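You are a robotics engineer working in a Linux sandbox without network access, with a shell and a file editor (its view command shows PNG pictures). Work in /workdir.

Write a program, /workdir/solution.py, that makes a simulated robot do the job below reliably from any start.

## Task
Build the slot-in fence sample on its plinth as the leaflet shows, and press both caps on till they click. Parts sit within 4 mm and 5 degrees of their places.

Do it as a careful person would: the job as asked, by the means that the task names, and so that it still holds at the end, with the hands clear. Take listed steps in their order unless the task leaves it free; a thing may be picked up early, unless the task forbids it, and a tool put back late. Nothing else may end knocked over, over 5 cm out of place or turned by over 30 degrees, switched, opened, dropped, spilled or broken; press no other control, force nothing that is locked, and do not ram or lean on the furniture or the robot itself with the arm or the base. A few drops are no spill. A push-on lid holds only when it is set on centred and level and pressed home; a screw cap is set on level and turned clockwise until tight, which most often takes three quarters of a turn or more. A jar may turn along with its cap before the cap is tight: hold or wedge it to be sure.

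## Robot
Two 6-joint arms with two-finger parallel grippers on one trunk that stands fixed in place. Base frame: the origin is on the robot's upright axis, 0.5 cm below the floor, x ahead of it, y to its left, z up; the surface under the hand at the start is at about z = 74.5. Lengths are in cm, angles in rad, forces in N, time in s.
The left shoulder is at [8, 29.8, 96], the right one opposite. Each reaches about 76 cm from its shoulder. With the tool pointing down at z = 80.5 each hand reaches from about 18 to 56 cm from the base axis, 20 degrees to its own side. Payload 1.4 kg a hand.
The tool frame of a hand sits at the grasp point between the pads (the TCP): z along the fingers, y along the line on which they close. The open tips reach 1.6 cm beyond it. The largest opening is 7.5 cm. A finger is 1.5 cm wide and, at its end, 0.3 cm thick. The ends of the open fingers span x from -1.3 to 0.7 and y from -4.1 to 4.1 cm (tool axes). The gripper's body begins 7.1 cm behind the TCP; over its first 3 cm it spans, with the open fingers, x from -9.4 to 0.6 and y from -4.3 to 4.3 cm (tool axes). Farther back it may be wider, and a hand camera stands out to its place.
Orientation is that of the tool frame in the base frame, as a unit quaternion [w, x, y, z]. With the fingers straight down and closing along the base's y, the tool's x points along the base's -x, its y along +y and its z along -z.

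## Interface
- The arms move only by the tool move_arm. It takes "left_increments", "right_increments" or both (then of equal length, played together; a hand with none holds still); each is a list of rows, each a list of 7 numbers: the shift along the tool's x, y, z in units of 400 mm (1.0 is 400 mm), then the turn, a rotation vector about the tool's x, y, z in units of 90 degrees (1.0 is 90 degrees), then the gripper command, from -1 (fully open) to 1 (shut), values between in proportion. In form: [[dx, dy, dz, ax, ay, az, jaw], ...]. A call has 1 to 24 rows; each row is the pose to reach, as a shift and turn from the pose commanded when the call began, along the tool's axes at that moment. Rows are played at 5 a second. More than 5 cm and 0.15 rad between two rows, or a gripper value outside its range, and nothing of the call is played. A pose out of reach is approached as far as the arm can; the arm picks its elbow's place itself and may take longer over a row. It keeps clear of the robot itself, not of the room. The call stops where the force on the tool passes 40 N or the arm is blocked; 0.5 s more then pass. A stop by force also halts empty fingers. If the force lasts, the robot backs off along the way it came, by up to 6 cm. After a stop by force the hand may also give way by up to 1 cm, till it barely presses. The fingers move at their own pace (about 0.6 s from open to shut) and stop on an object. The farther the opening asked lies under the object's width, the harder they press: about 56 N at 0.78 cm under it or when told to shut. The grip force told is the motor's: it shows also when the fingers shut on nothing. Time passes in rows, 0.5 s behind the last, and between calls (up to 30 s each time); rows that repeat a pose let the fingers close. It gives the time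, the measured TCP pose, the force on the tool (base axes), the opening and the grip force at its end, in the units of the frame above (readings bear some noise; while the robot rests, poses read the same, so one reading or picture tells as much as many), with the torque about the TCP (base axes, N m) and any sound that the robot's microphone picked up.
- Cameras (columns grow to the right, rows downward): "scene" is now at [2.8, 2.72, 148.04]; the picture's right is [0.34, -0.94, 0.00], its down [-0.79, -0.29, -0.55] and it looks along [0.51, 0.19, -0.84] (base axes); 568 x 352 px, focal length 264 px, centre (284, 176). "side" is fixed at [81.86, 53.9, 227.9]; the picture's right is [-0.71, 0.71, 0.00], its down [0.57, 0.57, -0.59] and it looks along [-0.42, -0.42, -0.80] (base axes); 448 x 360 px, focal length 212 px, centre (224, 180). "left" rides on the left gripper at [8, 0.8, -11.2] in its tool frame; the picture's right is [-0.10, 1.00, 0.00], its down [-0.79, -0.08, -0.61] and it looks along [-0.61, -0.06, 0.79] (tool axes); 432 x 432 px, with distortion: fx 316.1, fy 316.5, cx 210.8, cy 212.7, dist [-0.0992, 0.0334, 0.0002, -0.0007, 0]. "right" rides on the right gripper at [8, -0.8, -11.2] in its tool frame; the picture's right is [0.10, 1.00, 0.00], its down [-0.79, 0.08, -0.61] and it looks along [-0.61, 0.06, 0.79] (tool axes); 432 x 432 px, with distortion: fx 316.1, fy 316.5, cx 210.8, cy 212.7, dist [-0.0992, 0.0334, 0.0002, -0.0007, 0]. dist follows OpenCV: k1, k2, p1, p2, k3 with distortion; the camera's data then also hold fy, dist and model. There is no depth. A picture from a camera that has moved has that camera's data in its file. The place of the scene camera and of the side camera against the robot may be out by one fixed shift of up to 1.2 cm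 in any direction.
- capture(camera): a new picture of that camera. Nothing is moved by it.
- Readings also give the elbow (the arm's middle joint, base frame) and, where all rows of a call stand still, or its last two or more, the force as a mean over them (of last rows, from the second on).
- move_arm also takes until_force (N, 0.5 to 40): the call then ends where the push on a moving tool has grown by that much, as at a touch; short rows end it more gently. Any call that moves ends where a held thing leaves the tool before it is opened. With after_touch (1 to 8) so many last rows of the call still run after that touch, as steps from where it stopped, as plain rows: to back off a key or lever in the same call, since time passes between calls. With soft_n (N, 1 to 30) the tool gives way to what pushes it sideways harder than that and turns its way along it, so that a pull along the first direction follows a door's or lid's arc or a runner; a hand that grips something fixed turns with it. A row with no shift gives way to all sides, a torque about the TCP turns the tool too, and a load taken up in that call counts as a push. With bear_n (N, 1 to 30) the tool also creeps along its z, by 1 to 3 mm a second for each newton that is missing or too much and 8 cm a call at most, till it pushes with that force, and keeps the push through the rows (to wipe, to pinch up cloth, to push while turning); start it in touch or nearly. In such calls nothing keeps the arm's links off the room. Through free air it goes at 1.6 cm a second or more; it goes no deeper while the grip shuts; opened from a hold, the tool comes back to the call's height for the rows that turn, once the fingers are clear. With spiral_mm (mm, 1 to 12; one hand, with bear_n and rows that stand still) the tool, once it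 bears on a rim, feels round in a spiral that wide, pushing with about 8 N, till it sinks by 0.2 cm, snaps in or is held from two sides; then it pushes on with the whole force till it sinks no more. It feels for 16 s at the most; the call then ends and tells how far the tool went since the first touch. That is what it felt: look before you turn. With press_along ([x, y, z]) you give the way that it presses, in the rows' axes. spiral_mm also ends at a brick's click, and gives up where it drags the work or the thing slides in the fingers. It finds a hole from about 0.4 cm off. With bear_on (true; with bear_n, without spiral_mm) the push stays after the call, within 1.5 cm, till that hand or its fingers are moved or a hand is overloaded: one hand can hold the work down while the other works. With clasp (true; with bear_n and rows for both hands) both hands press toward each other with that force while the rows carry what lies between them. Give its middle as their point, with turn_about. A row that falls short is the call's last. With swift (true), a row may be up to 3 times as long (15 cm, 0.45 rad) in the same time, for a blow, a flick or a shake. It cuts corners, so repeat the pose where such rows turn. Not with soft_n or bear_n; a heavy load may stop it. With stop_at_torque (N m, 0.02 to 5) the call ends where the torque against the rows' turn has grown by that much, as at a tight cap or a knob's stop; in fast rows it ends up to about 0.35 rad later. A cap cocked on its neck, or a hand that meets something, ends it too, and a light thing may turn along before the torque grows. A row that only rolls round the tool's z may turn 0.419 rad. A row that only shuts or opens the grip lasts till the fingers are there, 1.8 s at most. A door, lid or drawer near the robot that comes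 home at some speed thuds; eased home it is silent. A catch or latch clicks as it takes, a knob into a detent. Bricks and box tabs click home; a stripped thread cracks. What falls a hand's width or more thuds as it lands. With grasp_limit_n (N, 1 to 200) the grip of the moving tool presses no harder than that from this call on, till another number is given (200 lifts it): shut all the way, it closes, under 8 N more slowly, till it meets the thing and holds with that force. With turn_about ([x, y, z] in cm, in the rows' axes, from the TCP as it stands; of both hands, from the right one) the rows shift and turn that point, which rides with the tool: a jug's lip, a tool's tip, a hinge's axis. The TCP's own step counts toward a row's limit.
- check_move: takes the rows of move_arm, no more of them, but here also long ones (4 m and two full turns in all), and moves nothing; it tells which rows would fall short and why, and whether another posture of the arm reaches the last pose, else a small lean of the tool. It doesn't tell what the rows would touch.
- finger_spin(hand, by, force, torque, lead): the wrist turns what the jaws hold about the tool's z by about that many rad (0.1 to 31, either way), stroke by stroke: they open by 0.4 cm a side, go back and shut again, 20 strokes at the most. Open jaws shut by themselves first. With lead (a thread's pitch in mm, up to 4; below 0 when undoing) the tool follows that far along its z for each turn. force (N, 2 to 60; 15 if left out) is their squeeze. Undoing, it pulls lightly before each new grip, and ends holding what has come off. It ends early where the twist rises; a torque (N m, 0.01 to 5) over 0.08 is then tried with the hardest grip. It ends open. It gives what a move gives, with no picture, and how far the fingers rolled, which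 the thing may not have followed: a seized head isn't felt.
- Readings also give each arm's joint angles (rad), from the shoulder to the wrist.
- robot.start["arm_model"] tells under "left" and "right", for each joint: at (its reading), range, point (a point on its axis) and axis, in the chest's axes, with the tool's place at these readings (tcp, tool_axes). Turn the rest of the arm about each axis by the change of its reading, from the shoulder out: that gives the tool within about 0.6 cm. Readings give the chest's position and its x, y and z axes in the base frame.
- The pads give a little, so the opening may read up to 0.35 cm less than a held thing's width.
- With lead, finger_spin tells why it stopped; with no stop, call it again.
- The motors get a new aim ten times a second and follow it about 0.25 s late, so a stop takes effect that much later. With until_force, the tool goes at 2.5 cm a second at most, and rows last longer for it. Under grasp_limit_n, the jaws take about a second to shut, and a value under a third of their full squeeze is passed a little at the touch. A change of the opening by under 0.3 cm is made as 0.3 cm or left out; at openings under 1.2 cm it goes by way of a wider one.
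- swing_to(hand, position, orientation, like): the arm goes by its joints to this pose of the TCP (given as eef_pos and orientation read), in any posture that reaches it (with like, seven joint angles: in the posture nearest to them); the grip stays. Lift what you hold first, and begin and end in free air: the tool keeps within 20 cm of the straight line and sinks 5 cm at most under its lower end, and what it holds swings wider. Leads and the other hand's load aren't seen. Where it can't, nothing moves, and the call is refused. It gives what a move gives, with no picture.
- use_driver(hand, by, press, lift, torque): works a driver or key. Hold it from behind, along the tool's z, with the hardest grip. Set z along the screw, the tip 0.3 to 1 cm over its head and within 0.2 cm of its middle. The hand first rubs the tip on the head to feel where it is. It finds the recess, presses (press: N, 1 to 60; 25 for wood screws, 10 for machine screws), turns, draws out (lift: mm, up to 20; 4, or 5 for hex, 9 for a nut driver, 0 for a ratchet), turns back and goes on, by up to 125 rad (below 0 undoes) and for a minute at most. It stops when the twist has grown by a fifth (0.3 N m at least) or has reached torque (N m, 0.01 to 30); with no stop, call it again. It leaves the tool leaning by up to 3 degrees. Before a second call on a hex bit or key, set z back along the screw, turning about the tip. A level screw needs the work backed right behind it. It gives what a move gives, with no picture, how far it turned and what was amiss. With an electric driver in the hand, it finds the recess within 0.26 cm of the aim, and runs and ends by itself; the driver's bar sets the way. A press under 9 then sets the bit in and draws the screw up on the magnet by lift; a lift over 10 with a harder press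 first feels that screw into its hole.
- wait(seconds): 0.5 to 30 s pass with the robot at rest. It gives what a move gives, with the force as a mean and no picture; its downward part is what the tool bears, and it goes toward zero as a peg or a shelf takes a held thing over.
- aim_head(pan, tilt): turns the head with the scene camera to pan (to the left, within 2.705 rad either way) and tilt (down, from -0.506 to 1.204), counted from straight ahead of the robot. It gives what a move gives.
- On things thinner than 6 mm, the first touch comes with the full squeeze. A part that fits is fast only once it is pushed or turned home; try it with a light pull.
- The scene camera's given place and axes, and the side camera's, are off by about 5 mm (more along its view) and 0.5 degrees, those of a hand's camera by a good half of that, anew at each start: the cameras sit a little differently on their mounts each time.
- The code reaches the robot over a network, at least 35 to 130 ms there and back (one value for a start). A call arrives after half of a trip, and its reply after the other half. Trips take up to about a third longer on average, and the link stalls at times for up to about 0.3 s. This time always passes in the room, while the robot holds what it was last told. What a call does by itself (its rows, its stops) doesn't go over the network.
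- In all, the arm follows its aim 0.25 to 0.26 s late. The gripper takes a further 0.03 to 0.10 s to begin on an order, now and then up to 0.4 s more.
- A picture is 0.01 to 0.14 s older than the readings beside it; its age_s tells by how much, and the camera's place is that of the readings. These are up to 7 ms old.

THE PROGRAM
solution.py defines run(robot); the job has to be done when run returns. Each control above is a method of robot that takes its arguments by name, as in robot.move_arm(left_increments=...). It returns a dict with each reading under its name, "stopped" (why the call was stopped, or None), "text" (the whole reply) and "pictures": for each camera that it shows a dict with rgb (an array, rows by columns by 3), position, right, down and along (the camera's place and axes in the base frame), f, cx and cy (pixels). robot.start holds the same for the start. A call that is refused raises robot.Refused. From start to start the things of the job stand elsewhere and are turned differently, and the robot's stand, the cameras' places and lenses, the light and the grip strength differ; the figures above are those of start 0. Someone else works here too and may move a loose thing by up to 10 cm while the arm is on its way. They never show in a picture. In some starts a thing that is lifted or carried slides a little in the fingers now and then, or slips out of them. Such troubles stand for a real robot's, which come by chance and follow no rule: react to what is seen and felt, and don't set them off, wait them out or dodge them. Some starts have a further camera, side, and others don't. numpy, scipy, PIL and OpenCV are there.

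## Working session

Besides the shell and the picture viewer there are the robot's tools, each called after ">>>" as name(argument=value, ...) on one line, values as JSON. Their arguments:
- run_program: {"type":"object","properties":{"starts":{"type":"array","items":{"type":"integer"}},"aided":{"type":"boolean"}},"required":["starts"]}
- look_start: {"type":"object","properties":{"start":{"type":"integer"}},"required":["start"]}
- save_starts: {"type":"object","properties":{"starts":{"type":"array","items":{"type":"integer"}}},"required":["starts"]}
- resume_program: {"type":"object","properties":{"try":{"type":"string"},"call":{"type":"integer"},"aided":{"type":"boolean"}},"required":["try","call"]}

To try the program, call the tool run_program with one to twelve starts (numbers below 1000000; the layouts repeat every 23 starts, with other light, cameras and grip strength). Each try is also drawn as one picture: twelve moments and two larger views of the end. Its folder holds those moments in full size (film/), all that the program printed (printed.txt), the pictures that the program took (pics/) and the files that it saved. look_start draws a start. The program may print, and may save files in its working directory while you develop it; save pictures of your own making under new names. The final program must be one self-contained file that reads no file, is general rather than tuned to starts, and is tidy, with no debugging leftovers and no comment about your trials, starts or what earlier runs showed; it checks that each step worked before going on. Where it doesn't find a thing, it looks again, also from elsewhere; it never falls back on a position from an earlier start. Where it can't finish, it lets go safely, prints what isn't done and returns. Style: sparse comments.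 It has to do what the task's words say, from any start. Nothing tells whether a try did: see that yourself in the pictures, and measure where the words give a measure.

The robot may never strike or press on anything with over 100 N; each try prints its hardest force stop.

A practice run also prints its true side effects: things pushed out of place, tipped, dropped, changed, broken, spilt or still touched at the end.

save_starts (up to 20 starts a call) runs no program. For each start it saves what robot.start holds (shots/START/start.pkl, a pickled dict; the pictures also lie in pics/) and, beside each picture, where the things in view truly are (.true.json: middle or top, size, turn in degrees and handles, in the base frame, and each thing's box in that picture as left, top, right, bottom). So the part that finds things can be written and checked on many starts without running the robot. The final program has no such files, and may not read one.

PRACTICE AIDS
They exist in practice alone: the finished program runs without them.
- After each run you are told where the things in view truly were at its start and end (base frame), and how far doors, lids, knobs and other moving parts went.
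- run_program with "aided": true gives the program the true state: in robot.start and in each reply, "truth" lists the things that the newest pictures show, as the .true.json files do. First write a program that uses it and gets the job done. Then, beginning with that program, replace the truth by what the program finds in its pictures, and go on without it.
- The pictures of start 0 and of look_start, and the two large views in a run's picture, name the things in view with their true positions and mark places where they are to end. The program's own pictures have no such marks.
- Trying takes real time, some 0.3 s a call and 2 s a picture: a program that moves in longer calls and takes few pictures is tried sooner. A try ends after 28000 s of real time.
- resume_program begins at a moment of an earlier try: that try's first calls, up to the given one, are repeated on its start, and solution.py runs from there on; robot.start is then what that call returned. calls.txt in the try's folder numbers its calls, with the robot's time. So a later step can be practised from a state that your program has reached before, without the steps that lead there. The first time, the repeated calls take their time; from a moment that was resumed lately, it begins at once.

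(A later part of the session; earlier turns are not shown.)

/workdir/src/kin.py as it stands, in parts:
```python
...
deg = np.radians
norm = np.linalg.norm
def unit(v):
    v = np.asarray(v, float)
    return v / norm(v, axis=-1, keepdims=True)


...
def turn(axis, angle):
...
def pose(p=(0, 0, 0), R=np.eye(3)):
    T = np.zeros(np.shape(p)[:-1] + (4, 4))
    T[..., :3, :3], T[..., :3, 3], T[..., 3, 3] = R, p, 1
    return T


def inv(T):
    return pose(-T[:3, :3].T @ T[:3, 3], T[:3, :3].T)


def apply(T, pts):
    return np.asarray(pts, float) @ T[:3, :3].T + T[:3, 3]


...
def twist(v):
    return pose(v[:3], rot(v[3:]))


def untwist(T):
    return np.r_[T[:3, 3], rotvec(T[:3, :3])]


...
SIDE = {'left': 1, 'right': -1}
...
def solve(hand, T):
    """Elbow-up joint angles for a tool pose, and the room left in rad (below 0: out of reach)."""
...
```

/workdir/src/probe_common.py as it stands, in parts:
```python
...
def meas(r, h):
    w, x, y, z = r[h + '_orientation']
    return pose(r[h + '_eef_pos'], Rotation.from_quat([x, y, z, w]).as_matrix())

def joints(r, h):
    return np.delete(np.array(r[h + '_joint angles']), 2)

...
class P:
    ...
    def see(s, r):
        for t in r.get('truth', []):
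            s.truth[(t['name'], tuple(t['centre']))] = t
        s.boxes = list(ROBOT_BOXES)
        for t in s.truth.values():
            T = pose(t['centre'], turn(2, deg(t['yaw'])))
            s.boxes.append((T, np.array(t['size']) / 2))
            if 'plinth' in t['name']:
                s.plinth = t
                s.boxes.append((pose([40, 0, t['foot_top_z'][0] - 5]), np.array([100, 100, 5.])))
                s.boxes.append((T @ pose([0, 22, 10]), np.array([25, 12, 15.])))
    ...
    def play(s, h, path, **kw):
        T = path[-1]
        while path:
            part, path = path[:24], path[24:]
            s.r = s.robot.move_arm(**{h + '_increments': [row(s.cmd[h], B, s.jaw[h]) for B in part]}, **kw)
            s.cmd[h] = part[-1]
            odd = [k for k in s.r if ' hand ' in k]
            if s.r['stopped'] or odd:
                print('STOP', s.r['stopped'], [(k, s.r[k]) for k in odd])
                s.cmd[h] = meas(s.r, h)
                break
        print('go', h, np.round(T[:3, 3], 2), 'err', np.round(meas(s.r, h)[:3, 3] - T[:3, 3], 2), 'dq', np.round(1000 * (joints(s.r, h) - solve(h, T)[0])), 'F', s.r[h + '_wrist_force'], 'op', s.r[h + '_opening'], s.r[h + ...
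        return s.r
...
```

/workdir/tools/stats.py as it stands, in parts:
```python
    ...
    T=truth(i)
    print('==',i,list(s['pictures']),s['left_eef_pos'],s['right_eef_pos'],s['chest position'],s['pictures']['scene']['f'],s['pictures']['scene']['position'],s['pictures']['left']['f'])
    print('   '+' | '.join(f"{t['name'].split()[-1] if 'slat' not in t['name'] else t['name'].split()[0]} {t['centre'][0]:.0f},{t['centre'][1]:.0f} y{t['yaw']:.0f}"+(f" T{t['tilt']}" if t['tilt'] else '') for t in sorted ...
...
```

```bash
cd /workdir; cat > tools/v0.py <<'E'
# first edge fitter: used to measure part dimensions and the arms' errors
import sys,pickle; sys.path.insert(0,'/workdir/src')
from kin import *
from scipy.spatial import ConvexHull
np.set_printoptions(precision=3,suppress=True,linewidth=200)
def block(x,y,z): return np.array(list(itertools.product(x,y,z)),float)
def planes(v):
    e=ConvexHull(v).equations
    return e[np.unique(np.round(e,5),axis=0,return_index=True)[1]]
def hidden(X,eye,solids,slack=.04):
    out=np.zeros(len(X),bool)
    for P in solids:
        a=X@P[:,:3].T+P[:,3]+slack; b=(eye@P[:,:3].T+P[:,3]+slack)-a
        with np.errstate(divide='ignore',invalid='ignore'): t=-a/b
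        lo=np.where(b<0,t,0).max(1).clip(0); hi=np.where(b>=0,t,1).min(1).clip(max=1)
        out|=lo<hi
    return out
def box_edges(x,y,z,bottom=True):
    E=[]
    for zz in (z if bottom else z[1:]): E+=loop(x,y,zz)
    return E+[[(a,b,z[0]),(a,b,z[1])] for a in x for b in y]
def loop(x,y,z):
    c=[(x[0],y[0],z),(x[1],y[0],z),(x[1],y[1],z),(x[0],y[1],z)]
    return [[c[i],c[(i+1)%4]] for i in range(4)]
def plinth(d):
    E=box_edges((-17,17),(-6,6),(0,d['h'])); S=[block((-17,17),(-6,6),(0,d['h']))]
    for s in (-1,1):
        c=s*d['c']
        for w,z in ((d['pw'],(d['h'],d['ph'])),(d['sw'],(d['ph'],5.5))):
            E+=box_edges((c-w,c+w),(-w,w),z,bottom=w==d['sw']); S.append(block((c-w,c+w),(-w,w),z))
    E+=loop((-d['lw'],d['lw']),(d['l0'],d['l1']),d['h']+.02)
    return np.array(E,float),S
def own_hand(w):
    S=[block((-9.8,.9),(-4.8,4.8),(-10,-5.6))]
    for s in (-1,1): S.append(np.r_[block((-.9,.9),(s*(w/2-.2),s*(w/2+.5)),(1.9,)),block((-7.5,.9),(s*(w/2-.2),s*(w/2+2.5)),(-5.8,))])
    return S
class View:
    def __init__(s,pic):
        rgb=pic['rgb'] if pic['rgb'].ndim==3 else cv2.imdecode(pic['rgb'],1)
        s.rgb=rgb.astype(np.float32)
        s.T=pose(pic['position'],Rotation.from_matrix(np.c_[pic['right'],pic['down'],pic['along']]).as_matrix()); s.T0=s.T.copy()
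        s.f=np.array([pic['f'],pic.get('fy',pic['f'])]); s.c=np.array([pic['cx'],pic['cy']])-.5; s.k=pic.get('dist',np.zeros(5)); s.block=[]
    def pixel(s,X,T=None):
        T=s.T if T is None else T
        P=(X-T[:3,3])@T[:3,:3]; xy=P[...,:2]/np.maximum(P[...,2:],1); r=(xy**2).sum(-1,keepdims=True).clip(max=1.5)
        return xy*(1+s.k[0]*r+s.k[1]*r*r)*s.f+s.c
    def samples(s,E,S,step=5,margin=3):
        n=np.clip((norm(s.pixel(E[:,0])-s.pixel(E[:,1]),axis=1)/step).astype(int),0,80)
        e=np.repeat(np.arange(len(E)),n); t=np.concatenate([(np.arange(k)+.5)/k for k in n if k])
        X=E[e,0]+t[:,None]*(E[e,1]-E[e,0]); u=s.pixel(X); tan=unit(s.pixel(X+.01*unit(E[e,1]-E[e,0]))-u+1e-9)
        h,w=s.rgb.shape[:2]
        ok=(u>margin).all(1)&(u<[w-margin-1,h-margin-1]).all(1)&~hidden(X,s.T[:3,3],[planes(v) for v in S]+[planes(apply(s.T,v)) for v in s.block])
        return e[ok],t[ok],X[ok],u[ok],np.c_[-tan[:,1],tan[:,0]][ok]
    def search(s,u,n,R):
        d=np.arange(-R-2,R+3); tan=np.c_[n[:,1],-n[:,0]]
        P=0
        for o in (-1.5,0,1.5):
            m=(u[:,None]+d[None,:,None]*n[:,None]+o*tan[:,None]).astype(np.float32)
            P=P+cv2.remap(s.rgb,m[...,0],m[...,1],cv2.INTER_CUBIC,borderMode=cv2.BORDER_REPLICATE)/3
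        g=norm(P[:,2:]-P[:,:-2],axis=-1); lvl=P[:,1:-1].mean(-1)
        a,b,c=g[:,:-2],g[:,1:-1],g[:,2:]
        peak=(b>a)&(b>=c); pos=d[2:-2]+.5*(a-c)/np.minimum(a-2*b+c,-1e-6)
        st=b/(lvl[:,1:-1]+25); sc=np.where(peak&(st>.12),st/(st+.3),0)*np.exp(-.5*(d[2:-2]/(R*.6))**2)
        k=sc.argmax(1); i=np.arange(len(u))
        return pos[i,k],sc[i,k]>0
    def coarse(s,E,S,R=45):
        L=np.log(cv2.GaussianBlur(s.rgb,(0,0),1)+20); gx=cv2.Sobel(L,-1,1,0)/8; gy=cv2.Sobel(L,-1,0,1)/8
        maps=[]
        for k in range(12):
            a=k*np.pi/12; m=norm(gx*np.cos(a)+gy*np.sin(a),axis=-1)-1.5*norm(-gx*np.sin(a)+gy*np.cos(a),axis=-1); m=m.clip(0); m=(m/(m+.05)).astype(np.float32)
            maps.append(np.pad(cv2.GaussianBlur(m,(0,0),1.5),R+60))
        e,t,X,u,n=s.samples(E,S,7); best=(-1,); c=u.mean(0)
        for sc in (.94,.97,1,1.03,1.06):
          for a in deg(np.arange(-6,6.1,1.5)):
            M=turn(2,a)[:2,:2]; v=np.round((u-c)@M.T*sc+c).astype(int)+60; b=np.round((np.arctan2(n[:,1],n[:,0])+a)/(np.pi/12)).astype(int)%12
            acc=sum(maps[k][y:y+2*R+1,x:x+2*R+1] for k,(x,y) in zip(b,v))/len(u)
            if acc.max()>best[0]: j,i=np.unravel_index(acc.argmax(),acc.shape); best=(acc.max(),v-60+[i-R,j-R])
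        for _ in range(3): s.step(X,lambda T:(s.pixel(X,T)-best[1]).ravel(),np.ones(2*len(X))/(10*np.sqrt(len(X)/20)))
        return best[0]
    def step(s,X,res,w,sig=(1,1,1,.1,.1,.1)):
        r=res(s.T); J=np.array([(res(s.T@twist(1e-5*e))-r)/1e-5 for e in np.eye(6)]).T
        A=np.r_[J*w[:,None],np.diag(1/np.array(sig))]; b=np.r_[-r*w,-untwist(inv(s.T0)@s.T)/sig]
        s.T=s.T@twist(np.linalg.lstsq(A,b,rcond=None)[0]); s.cov=np.linalg.inv(A.T@A)
    def fit(s,E,S,Rs=(9,7,5,4,3,2,2)):
        for R in Rs:
            e,t,X,u,n=s.samples(E,S); d,ok=s.search(u,n,R); m=u+d[:,None]*n
            res=lambda T:((s.pixel(X,T)-m)*n).sum(1)
            for _ in range(3): s.step(X,res,ok/np.sqrt(1+(res(s.T)/(.25*R))**2)/1.2)
        s.match=(e[ok],t[ok],m[ok],n[ok]); r=res(s.T)
        return len(X),(ok&(abs(r)<1)).mean(),np.median(abs(r[ok]))
    def draw(s,E,S,sc=2):
        im=cv2.resize((255*(s.rgb[...,::-1]/255)**.7).astype(np.uint8),None,fx=sc,fy=sc,interpolation=cv2.INTER_CUBIC)
        for p in s.samples(E,S,4)[3]: cv2.circle(im,tuple(np.round((p+.5)*sc-.5).astype(int)),0,(0,0,255),2)
        return im
def meas(r,h):
    w,x,y,z=r[h+'_orientation']; return pose(r[h+'_eef_pos'],Rotation.from_quat([x,y,z,w]).as_matrix())
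def load(run):
    L=pickle.load(open(f'/workdir/runs/{run}/log.pkl','rb'))
    for l in L['log']:
        v=l['v']=View(l['pic'])
        if l['cam'] in SIDE:
            l['tool']=meas(l['read'],l['cam']); l['q']=np.delete(l['read'][l['cam']+'_joint angles'],2)
            v.block=[apply(inv(v.T)@l['tool'],b) for b in own_hand(l['read'][l['cam']+'_opening'])]
    return L
def placed(t,s): return pose([*t['centre'][:2],t['foot_top_z'][0]],turn(2,deg(t['yaw']))*s)
E
cat > tools/c1.py <<'E'
from v0 import *
from scipy.optimize import least_squares
d=dict(h=2.,c=11.,pw=3.8,ph=2.3,sw=2.5,lw=5.,l0=-5.4,l1=-3.2)
V=[]
for run,s in (('007_start0',.986),('007_start6',1.082)):
    L=load(run); T=placed([t for t in L['truth'] if 'plinth' in t['name']][0],s)
    for l in L['log']:
        if l['tag']=='plinth': V.append((l['v'],T))
W=lambda d,T:(lambda E,S:(apply(T,E),[apply(T,v) for v in S]))(*plinth(d))
for v,T in V: v.sc=v.coarse(*W(d,T))
for it in range(4):
    Q=[v.fit(*W(d,T),Rs=(9,7,5,4,3) if it<2 else (3,2)) for v,T in V]
    H=0;g=0; keys=list(d); E0=plinth(d)[0]; dE=[(plinth({**d,k:d[k]+1e-4})[0]-E0)/1e-4 for k in keys]
    for (v,T),q in zip(V,Q):
        e,t,m,n=v.match
        def res(Tc,E): return ((v.pixel(apply(T,E[e,0]+t[:,None]*(E[e,1]-E[e,0])),Tc)-m)*n).sum(1)
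        r=res(v.T,E0); w=1/np.sqrt(1+(r/(1.5 if it<2 else .7))**2)
        Jc=np.array([(res(v.T@twist(1e-5*a),E0)-r)/1e-5 for a in np.eye(6)]).T*w[:,None]; Jd=np.array([(res(v.T,E0+1e-4*a)-r)/1e-4 for a in dE]).T*w[:,None]
        Jd-=Jc@np.linalg.lstsq(Jc,Jd,rcond=None)[0]; H=H+Jd.T@Jd; g=g+Jd.T@(r*w)
    for k,x in zip(keys,np.linalg.solve(H,-g)*1.3): d[k]+=x
    print({k:round(float(x),3) for k,x in d.items()},np.mean(Q,0))
print(np.round([q[1] for q in Q],2))
ims=[v.draw(*W(d,T),sc=1.5) for v,T in V[::15]]
cv2.imwrite('/workdir/v/a.png',cv2.vconcat([cv2.hconcat(ims[:3]),cv2.hconcat(ims[3:6])]))
E
cd tools; time python3 c1.py
```

```text
{'h': 1.995, 'c': 11.001, 'pw': 3.881, 'ph': 2.334, 'sw': 2.469, 'lw': 5.01, 'l0': -5.336, 'l1': -3.161} [362.705   0.636   0.654]
{'h': 1.995, 'c': 11.001, 'pw': 3.972, 'ph': 2.391, 'sw': 2.451, 'lw': 5.04, 'l0': -5.26, 'l1': -3.155} [364.557   0.673   0.61 ]
{'h': 1.989, 'c': 10.998, 'pw': 3.995, 'ph': 2.409, 'sw': 2.449, 'lw': 5.054, 'l0': -5.214, 'l1': -3.154} [366.409   0.723   0.476]
{'h': 1.985, 'c': 10.995, 'pw': 4.006, 'ph': 2.415, 'sw': 2.446, 'lw': 5.066, 'l0': -5.188, 'l1': -3.148} [366.523   0.733   0.434]
[0.83 0.74 0.88 0.83 0.82 0.81 0.68 0.62 0.84 0.77 0.64 0.71 0.64 0.74 0.71 0.76 0.8  0.53 0.75 0.84 0.81 0.63 0.89 0.88 0.65 0.9  0.87 0.83 0.74 0.7  0.73 0.66 0.68 0.66 0.6  0.74 0.65 0.67 0.81
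 0.59 0.75 0.86 0.73 0.57 0.76 0.67 0.83 0.88 0.92 0.65 0.75 0.76 0.77 0.64 0.85 0.78 0.79 0.71 0.61 0.78 0.74 0.81 0.61 0.69 0.76 0.81 0.59 0.68 0.67 0.67 0.76 0.73 0.85 0.6  0.8  0.84 0.63 0.78
 0.68 0.7  0.62 0.63 0.79 0.92 0.67 0.57 0.65 0.58]
real	0m24.614s
user	0m21.760s
sys	0m2.923s
```

View /workdir/v/a.png

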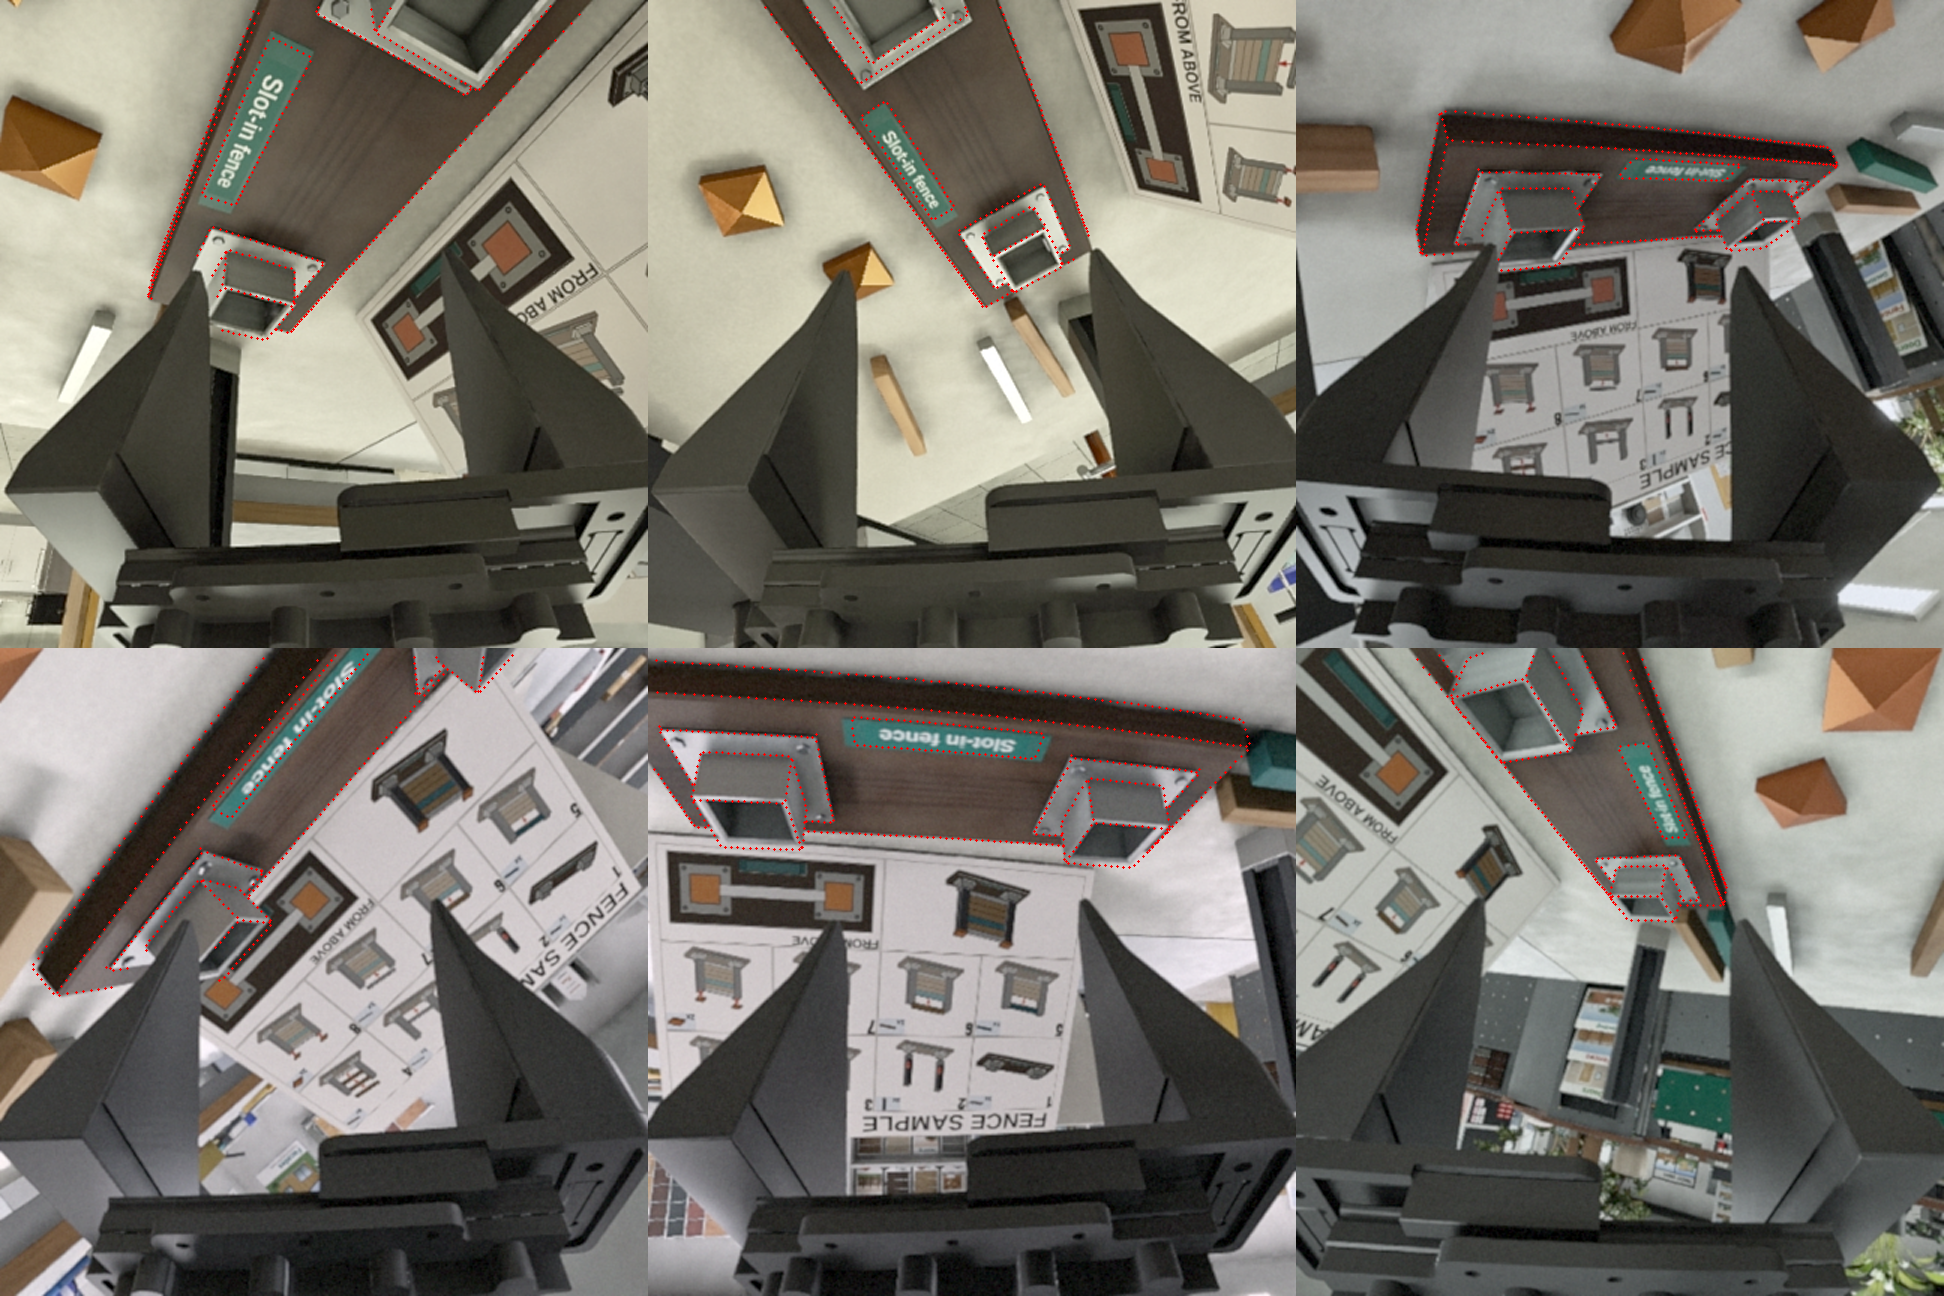

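```bash
cd /workdir/tools; sed -i "s/^d=dict.*/d=dict(h=2.,c=11.,pw=4.,ph=2.4,sw=2.45,lw=5.5,l0=-5.5,l1=-2.9)/" c1.py; cat >> c1.py <<'E'
out=[]
k=0
for run in ('007_start0','007_start6'):
    for l in load(run)['log']:
        if l['tag']=='plinth':
            v=V[k][0]; out.append(dict(run=run,h=l['cam'],q=l['q'],tool=l['tool'],T0=v.T0,T=v.T,cov=v.cov,good=Q[k][1],cmd=l['cmd'][l['cam']])); k+=1
pickle.dump(out,open('cal1.pkl','wb'))
for o in out:
    tool=o['T']@inv(o['T0'])@o['tool']
    if o['run']=='007_start0': print(o['h'][0],np.round(o['q'],2),'dp',np.round(tool[:3,3]-o['tool'][:3,3],2),'dR tool',np.round(np.degrees(untwist(inv(o['tool'])@tool)[3:]),2),'dq',np.round(np.degrees(solve(o['h'],tool)[0]-o['q']),1),round(o['good'],2))
E
python3 c1.py
```

```text
{'h': 2.038, 'c': 10.996, 'pw': 4.01, 'ph': 2.449, 'sw': 2.44, 'lw': 5.498, 'l0': -5.607, 'l1': -3.034} [371.659   0.714   0.487]
{'h': 2.075, 'c': 10.99, 'pw': 4.009, 'ph': 2.478, 'sw': 2.433, 'lw': 5.496, 'l0': -5.676, 'l1': -3.086} [372.273   0.742   0.429]
{'h': 2.086, 'c': 10.976, 'pw': 4.007, 'ph': 2.494, 'sw': 2.43, 'lw': 5.495, 'l0': -5.67, 'l1': -3.078} [372.33    0.749   0.379]
{'h': 2.099, 'c': 10.967, 'pw': 4.005, 'ph': 2.507, 'sw': 2.427, 'lw': 5.497, 'l0': -5.669, 'l1': -3.075} [372.545   0.752   0.354]
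[0.77 0.71 0.8  0.79 0.73 0.71 0.68 0.65 0.79 0.73 0.83 0.76 0.83 0.75 0.76 0.82 0.77 0.65 0.81 0.8  0.72 0.65 0.86 0.82 0.66 0.82 0.78 0.69 0.67 0.71 0.67 0.71 0.64 0.73 0.7  0.71 0.71 0.69 0.69
 0.68 0.63 0.75 0.64 0.55 0.76 0.74 0.79 0.83 0.83 0.82 0.78 0.76 0.75 0.7  0.75 0.77 0.69 0.8  0.58 0.86 0.88 0.72 0.76 0.86 0.81 0.78 0.69 0.89 0.86 0.86 0.78 0.79 0.77 0.86 0.75 0.75 0.74 0.73
 0.7  0.69 0.76 0.76 0.79 0.81 0.88 0.69 0.83 0.73]
l [ 0.01  0.52  1.51  0.83  1.31 -0.7 ] dp [ 0.15 -0.14 -0.71] dR tool [0.32 1.18 0.48] dq [ 0.5  1.5 -0.9  0.3  0.6 -0.4] 0.77
l [-0.55  0.46  1.7   0.97  0.72 -1.55] dp [-0.11 -0.65 -0.33] dR tool [ 0.59  0.54 -0.18] dq [ 1.  -0.3  1.2 -0.9  0.5  1. ] 0.71
l [-0.09  0.65  1.08  1.27  1.31  0.54] dp [ 0.31  0.07 -0.42] dR tool [-1.44  1.33  0.05] dq [ 0.3  3.3 -4.6  3.3  0.5 -0.3] 0.8
l [0.15 0.49 1.49 0.83 1.59 0.07] dp [ 0.13  0.14 -0.53] dR tool [-0.82  1.61  0.86] dq [ 0.1  2.  -2.1  1.7  0.7 -0.7] 0.79
l [0.77 0.32 1.65 1.08 2.24 1.25] dp [ 0.53  0.52 -0.29] dR tool [-1.67 -0.26  1.65] dq [-0.8  1.8 -1.6  1.1  0.7 -1.5] 0.73
l [-0.06 -0.17  2.51  0.04  1.29 -1.36] dp [-0.43 -0.35 -0.44] dR tool [0.72 1.89 0.85] dq [ 2.1 -0.2  0.7  0.1  3.   0.5] 0.71
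l [ 0.44 -0.42  2.45  0.48  1.9   0.4 ] dp [ 0.41  0.31 -0.43] dR tool [-1.31  1.47  1.4 ] dq [-0.6  2.7 -1.2  0.3  0.3 -1.3] 0.68
l [-0.37 -0.08  2.73 -0.37  0.94 -0.3 ] dp [ 0.3  -0.48 -0.46] dR tool [-0.33  1.64 -0.76] dq [ 1.9  1.2 -1.   0.6  2.1  1.2] 0.65
l [ 0.12  0.33  1.36  1.16  1.52 -0.13] dp [ 0.06 -0.02 -0.4 ] dR tool [-0.63  1.44  0.89] dq [ 0.4  1.4 -1.1  1.   0.9 -0.5] 0.79
l [0.71 0.01 1.84 1.08 2.13 1.18] dp [ 0.38  0.56 -0.42] dR tool [-1.61 -0.38  1.6 ] dq [-0.7  1.4 -0.4  0.2  0.9 -1.6] 0.73
l [ 0.36 -0.07  2.27  0.3   1.98  0.47] dp [ 0.33  0.2  -0.66] dR tool [-1.23  0.9   1.55] dq [-0.2  2.4 -1.1  0.3  0.5 -1.1] 0.83
l [ 0.48 -0.29  2.22  0.67  1.96  0.52] dp [ 0.3   0.41 -0.61] dR tool [-1.5   0.68  1.46] dq [-0.4  1.7 -0.1 -0.3  0.8 -1.2] 0.76
l [ 0.06  0.03  2.34  0.03  1.47 -0.12] dp [ 0.16 -0.27 -0.59] dR tool [-0.96  1.74  0.43] dq [ 1.3  1.8 -1.2  0.9  1.9  0.3] 0.83
l [0.83 0.26 1.76 1.1  2.33 1.55] dp [ 0.7   0.58 -0.09] dR tool [-1.42 -0.54  1.7 ] dq [-1.2  1.5 -1.5  0.8  0.6 -2.1] 0.75
l [-0.52  0.31  2.67 -0.68  0.77  1.03] dp [ 0.81 -0.44 -0.57] dR tool [-1.82 -0.13 -0.52] dq [ 2.2  1.1 -1.7  1.3  2.6  1.1] 0.76
l [-0.02  0.41  1.31  1.2   1.34 -1.69] dp [-0.22 -0.17 -0.48] dR tool [1.19 0.73 0.34] dq [ 0.5  0.3  0.4  0.2  0.9 -0. ] 0.82
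l [-0.06  0.49  1.37  1.02  1.33 -0.78] dp [-0.03 -0.34 -0.84] dR tool [0.2  0.75 0.87] dq [ 0.7  0.5  1.  -1.   0.6 -0.3] 0.77
l [-0.35  0.17  2.69 -0.62  0.95  0.64] dp [ 0.64 -0.01 -0.63] dR tool [-0.95  1.04 -0.4 ] dq [ 0.7  2.4 -2.3  1.5  0.7 -0.1] 0.65
l [ 0.45  0.39  1.84  0.5   2.07 -0.17] dp [ 0.24  0.31 -0.52] dR tool [-0.73  1.26  1.38] dq [-0.2  1.7 -1.   0.4  0.8 -0.9] 0.81
l [-0.22  0.47  1.7   0.58  1.08  0.18] dp [ 0.11 -0.4  -0.57] dR tool [-0.91  0.66  0.26] dq [ 0.9  0.9 -0.4  0.   1.2  0.2] 0.8
l [ 0.08  0.57  1.25  1.02  1.42 -0.21] dp [ 0.1   0.44 -0.68] dR tool [0.82 0.83 0.95] dq [-0.7  1.3 -0.5  0.3 -0.8 -1.8] 0.72
l [0.61 0.55 1.84 0.54 2.51 1.28] dp [ 0.63  0.52 -0.3 ] dR tool [-2.19 -0.25  2.16] dq [-0.9  2.7 -3.7  3.2  0.7 -0.8] 0.65
r [ 0.68  0.65  1.06  0.82  1.3  -1.38] dp [ 0.63 -1.27 -1.24] dR tool [-4.98 -0.79  2.19] dq [-2.3  5.4 -8.7  8.9 -2.8 -1.3] 0.86
r [ 1.03  0.51  1.42  0.56  1.87 -1.36] dp [ 0.76 -1.02 -1.17] dR tool [-5.95 -0.26 -0.93] dq [-2.   3.1 -5.4  7.8 -2.7 -1.1] 0.82
r [ 0.99  0.72  1.58 -0.02  1.96  1.36] dp [-0.45 -1.36 -1.09] dR tool [ 5.45  3.55 -1.21] dq [-1.4  0.  -2.2  8.2 -3.4 -0. ] 0.66
r [ 1.03  0.63  1.6   0.16  1.91 -1.35] dp [ 1.06 -1.2  -1.33] dR tool [-6.16  0.04 -1.06] dq [-2.4  2.4 -4.8  8.  -2.9 -1. ] 0.82
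r [ 1.2   0.69  1.66 -0.05  2.22 -1.07] dp [ 1.   -0.98 -0.75] dR tool [-5.92  2.21 -2.74] dq [-1.9  1.3 -4.9 10.2 -2.2  0.1] 0.78
r [ 1.1   0.44  2.25 -0.57  1.99 -1.38] dp [ 1.11 -0.88 -1.72] dR tool [-5.4  -0.96 -1.66] dq [-2.9  0.8 -1.7  5.6 -4.4 -1.5] 0.69
r [ 0.51  0.39  2.1  -0.2   1.02  0.91] dp [ 0.22 -1.29 -1.16] dR tool [2.14 3.55 2.78] dq [-2.4  2.4 -3.   6.2 -3.1 -1.8] 0.67
r [ 0.56  0.88  1.02  0.59  0.98 -0.64] dp [ 0.76 -1.74 -0.63] dR tool [-3.9   2.46  3.92] dq [ -2.5   7.1 -13.6  13.4  -3.1  -1.9] 0.71
r [0.69 0.54 1.6  0.26 1.33 0.25] dp [ 0.8  -1.75 -1.33] dR tool [-0.66  5.08  1.78] dq [-3.1  3.5 -4.5  6.7 -3.8 -1.9] 0.67
r [1.09 0.56 1.65 0.1  2.06 0.42] dp [ 1.42 -1.72 -1.73] dR tool [-0.19  5.   -1.89] dq [-3.4  1.7 -1.4  3.7 -4.4 -2.3] 0.71
r [ 0.58  0.3   2.22 -0.31  1.16 -0.27] dp [ 0.05 -1.64 -0.92] dR tool [-2.68  4.27  3.02] dq [-3.   1.2 -3.1  8.2 -3.7 -1.4] 0.64
r [1.19 0.66 1.28 0.6  2.18 0.71] dp [ 1.39 -1.92 -1.55] dR tool [ 1.33  4.67 -2.22] dq [-3.2  1.2 -0.6  2.9 -3.7 -2.5] 0.73
r [1.   0.7  1.5  0.17 2.01 1.28] dp [-0.3  -1.36 -0.95] dR tool [ 5.57  3.49 -1.37] dq [-1.3  1.  -4.   9.3 -2.6  0.4] 0.7
r [ 0.88  0.49  2.13 -0.51  1.59  0.02] dp [ 0.28 -1.91 -1.43] dR tool [-2.59  5.83  0.56] dq [-3.4  0.2 -1.6  7.3 -5.5 -1.4] 0.71
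r [1.14 0.65 1.25 0.62 2.06 0.59] dp [ 1.35 -1.85 -1.46] dR tool [ 0.97  5.17 -1.64] dq [-3.2  2.  -2.3  4.5 -3.6 -2.2] 0.71
r [0.96 1.06 0.87 0.54 1.97 1.58] dp [-0.02 -0.96 -0.99] dR tool [ 7.72  1.65 -1.22] dq [ -1.1   9.4 -20.4  19.1  -2.3   0.9] 0.69
r [ 0.71  0.55  1.29  0.66  1.38 -0.25] dp [ 0.27 -1.4  -1.09] dR tool [-2.54  4.01  1.34] dq [-2.1  3.  -4.   6.1 -2.6 -1.6] 0.69
r [1.   0.88 1.24 0.28 2.01 1.6 ] dp [ 1.2  -2.04 -2.09] dR tool [ 5.26  2.63 -1.49] dq [-3.2  2.  -2.4  5.  -4.7 -2. ] 0.68
r [1.16 0.92 1.24 0.21 2.36 0.52] dp [ 0.36 -1.85 -1.3 ] dR tool [ 0.17  4.92 -2.97] dq [-1.9 -0.2  0.4  4.4 -3.7 -0.9] 0.63
r [0.58 0.53 1.41 0.58 1.12 1.14] dp [ 0.21 -1.37 -1.32] dR tool [2.65 2.82 2.24] dq [-2.1  2.5 -2.1  4.5 -2.5 -1.6] 0.75
r [ 0.45  0.64  1.6   0.13  0.86 -0.33] dp [ 0.51 -1.41 -0.78] dR tool [-2.98  2.73  3.65] dq [-2.5  3.8 -6.5  9.2 -3.5 -2.1] 0.64
r [ 0.67  0.96  1.13  0.18  1.11 -0.35] dp [ 0.49  0.12 -1.68] dR tool [-2.86  3.05  2.17] dq [ -0.7   6.4 -10.6   8.6  -2.2  -0.4] 0.55
```

```bash
cd /workdir/tools; cat >> c1.py <<'E'
a=V[2][0].draw(*W(d,V[2][1]),sc=4); b=V[60][0].draw(*W(d,V[60][1]),sc=4)
cv2.imwrite('/workdir/v/a.png',cv2.vconcat([a[:800],b[:800]]))
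E
python3 c1.py >/dev/null
```

```text
(no output)
```

View /workdir/v/a.png

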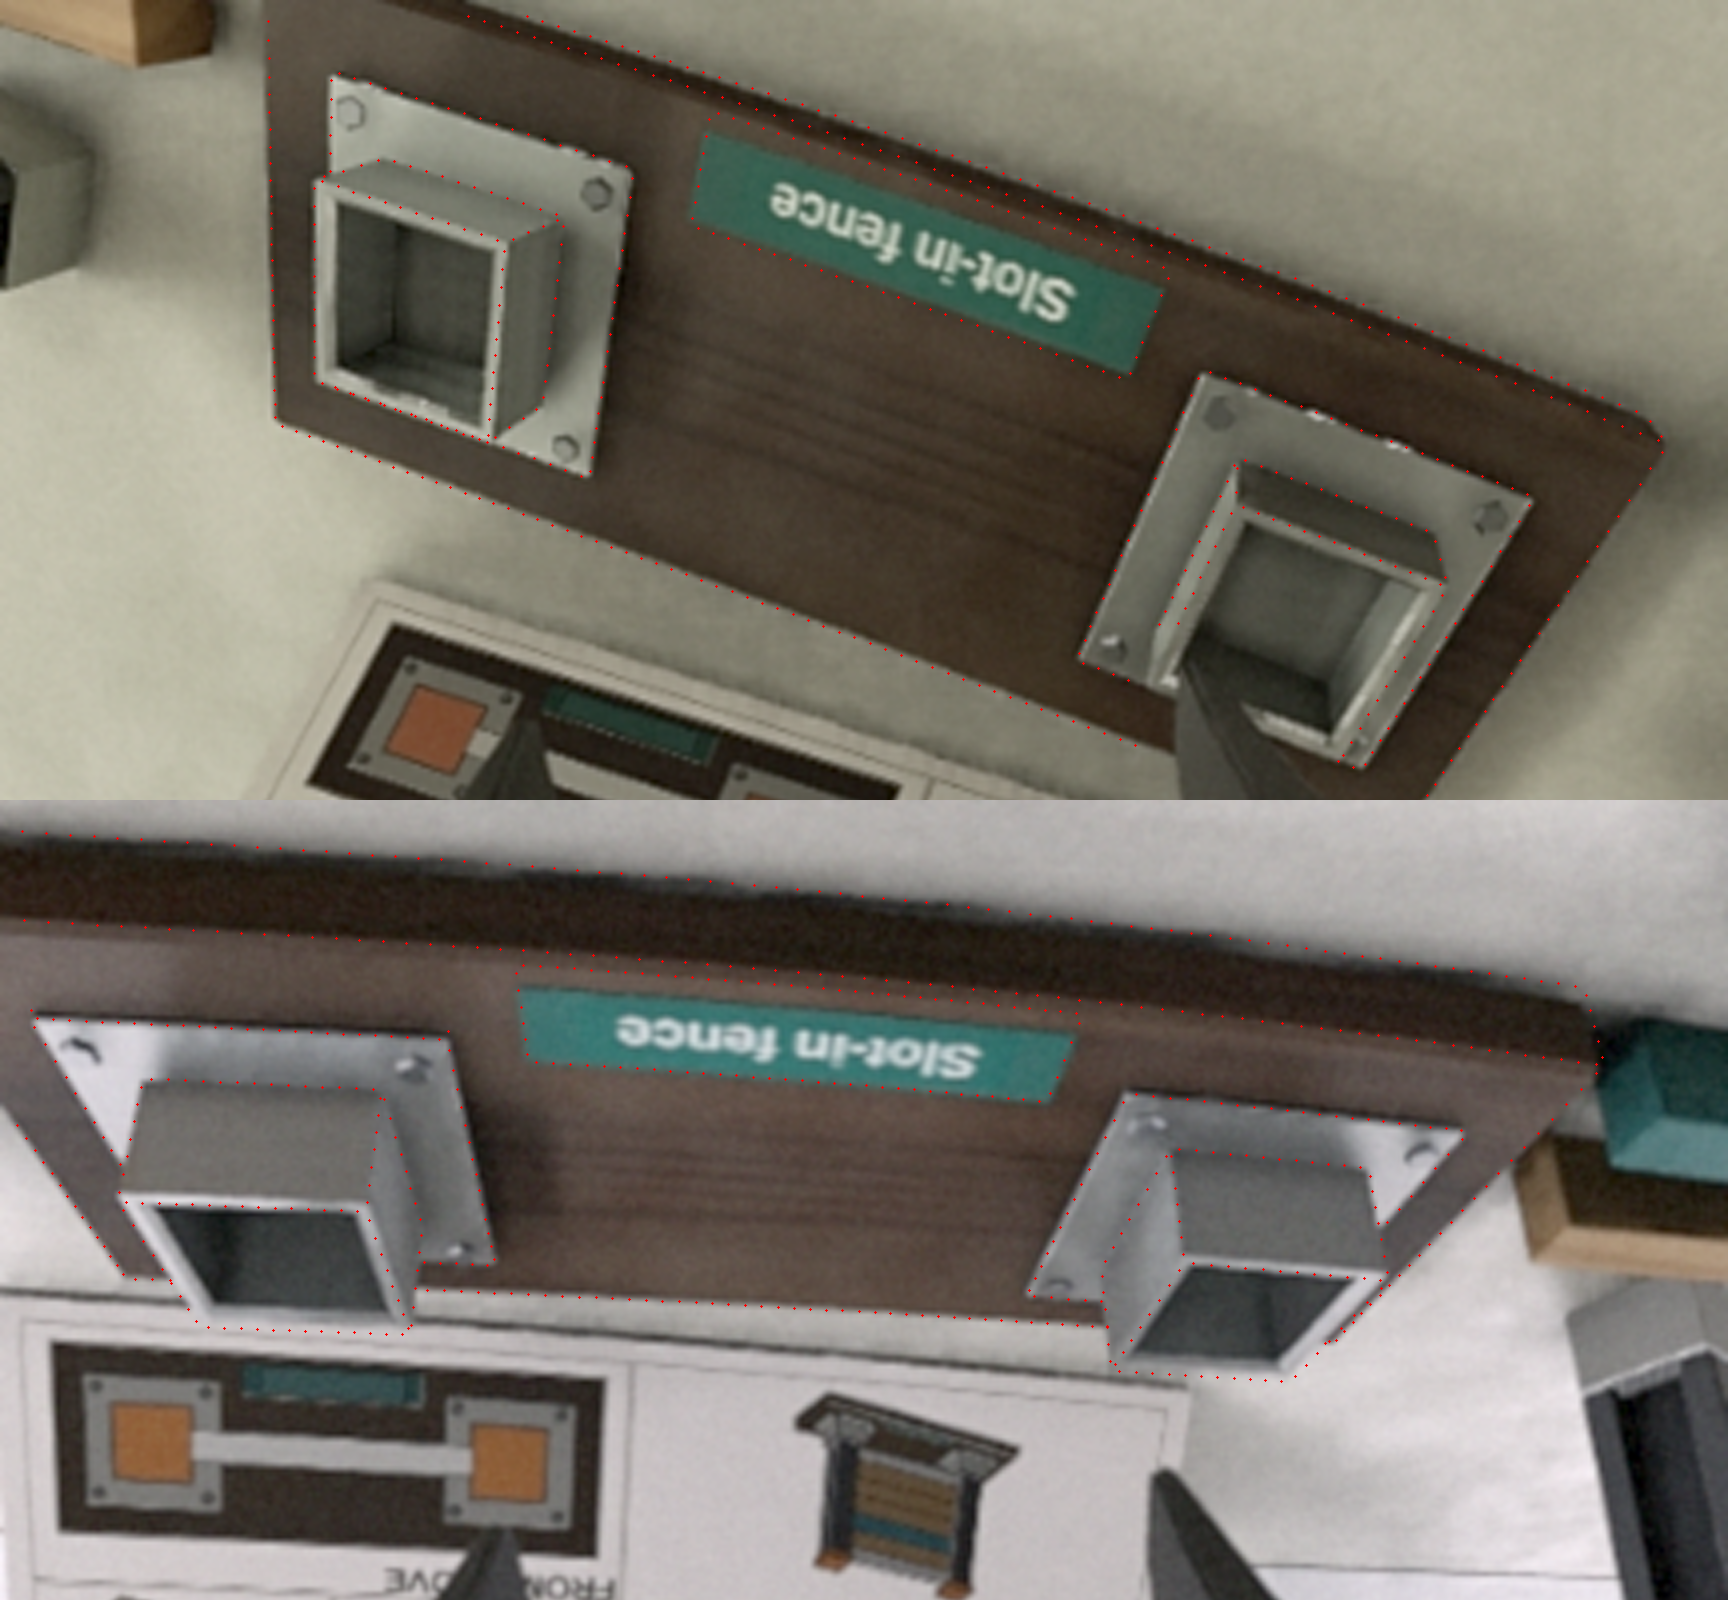

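```bash
cd /workdir/tools; python3 - <<'E'
s=open('v0.py').read()
a=s.index('def plinth(d)'); b=s.index('def own_hand')
s=s[:a]+'''def plinth(d):
    B=((-d['L'],d['L']),(-d['W'],d['W']),(d['z0'],d['h']))
    E=box_edges(*B); S=[block(*B)]
    for s in (-1,1):
        c=s*11
        for w,z in ((d['pw'],(d['h'],d['ph'])),(d['sw'],(d['ph'],5.5))):
            E+=box_edges((c-w,c+w),(-w,w),z,bottom=w==d['sw']); S.append(block((c-w,c+w),(-w,w),z))
        S[-1]=block((c-w,c+w),(-w,w),(z[0],5.5-d['cz']))
        E+=loop((c-d['iw'],c+d['iw']),(-d['iw'],d['iw']),5.5-d['cz'])
    E+=loop((-d['lw'],d['lw']),(d['l0'],d['l1']),d['h']+.02)
    return np.array(E,float),S
'''+s[b:]
open('v0.py','w').write(s)
s=open('c1.py').read()
import re
s=re.sub(r'^d=dict.*',"d=dict(L=17,W=6,z0=.4,h=2.25,pw=4.,ph=2.6,sw=2.45,iw=2.1,cz=.1,lw=5.5,l0=-5.2,l1=-3.1)",s,flags=re.M).replace('range(4)','range(7)').replace("if o['run']=='007_start0': print","if 0: print")
open('c1.py','w').write(s)
E
python3 c1.py
```

```text
{'L': 17.028, 'W': 6.021, 'z0': 0.46, 'h': 2.255, 'pw': 4.012, 'ph': 2.64, 'sw': 2.447, 'iw': 2.045, 'cz': 0.09, 'lw': 5.512, 'l0': -5.147, 'l1': -3.121} [415.534   0.799   0.447]
{'L': 17.036, 'W': 6.025, 'z0': 0.489, 'h': 2.273, 'pw': 4.014, 'ph': 2.661, 'sw': 2.449, 'iw': 2.024, 'cz': 0.089, 'lw': 5.516, 'l0': -5.132, 'l1': -3.121} [414.17    0.83    0.355]
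{'L': 17.048, 'W': 6.023, 'z0': 0.494, 'h': 2.267, 'pw': 4.017, 'ph': 2.67, 'sw': 2.452, 'iw': 2.02, 'cz': 0.091, 'lw': 5.518, 'l0': -5.119, 'l1': -3.109} [413.648   0.832   0.307]
{'L': 17.055, 'W': 6.022, 'z0': 0.494, 'h': 2.264, 'pw': 4.018, 'ph': 2.673, 'sw': 2.454, 'iw': 2.018, 'cz': 0.094, 'lw': 5.521, 'l0': -5.11, 'l1': -3.102} [413.568   0.833   0.286]
{'L': 17.059, 'W': 6.021, 'z0': 0.494, 'h': 2.262, 'pw': 4.018, 'ph': 2.675, 'sw': 2.454, 'iw': 2.018, 'cz': 0.095, 'lw': 5.524, 'l0': -5.105, 'l1': -3.099} [413.727   0.832   0.277]
{'L': 17.06, 'W': 6.021, 'z0': 0.494, 'h': 2.261, 'pw': 4.018, 'ph': 2.675, 'sw': 2.454, 'iw': 2.018, 'cz': 0.096, 'lw': 5.526, 'l0': -5.103, 'l1': -3.097} [413.739   0.832   0.272]
{'L': 17.061, 'W': 6.021, 'z0': 0.494, 'h': 2.261, 'pw': 4.018, 'ph': 2.676, 'sw': 2.454, 'iw': 2.019, 'cz': 0.097, 'lw': 5.528, 'l0': -5.102, 'l1': -3.097} [413.773   0.831   0.271]
[0.79 0.75 0.84 0.84 0.89 0.83 0.84 0.81 0.9  0.91 0.86 0.93 0.92 0.86 0.91 0.84 0.77 0.68 0.94 0.84 0.79 0.78 0.83 0.87 0.72 0.93 0.92 0.82 0.84 0.77 0.83 0.8  0.76 0.83 0.75 0.77 0.82 0.89 0.85
 0.85 0.75 0.92 0.76 0.55 0.9  0.72 0.91 0.85 0.96 0.77 0.96 0.95 0.91 0.82 0.84 0.92 0.74 0.84 0.71 0.87 0.89 0.7  0.69 0.9  0.93 0.95 0.7  0.9  0.83 0.84 0.83 0.93 0.88 0.85 0.92 0.9  0.84 0.75
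 0.75 0.92 0.72 0.82 0.91 0.82 0.8  0.65 0.74 0.77]
```

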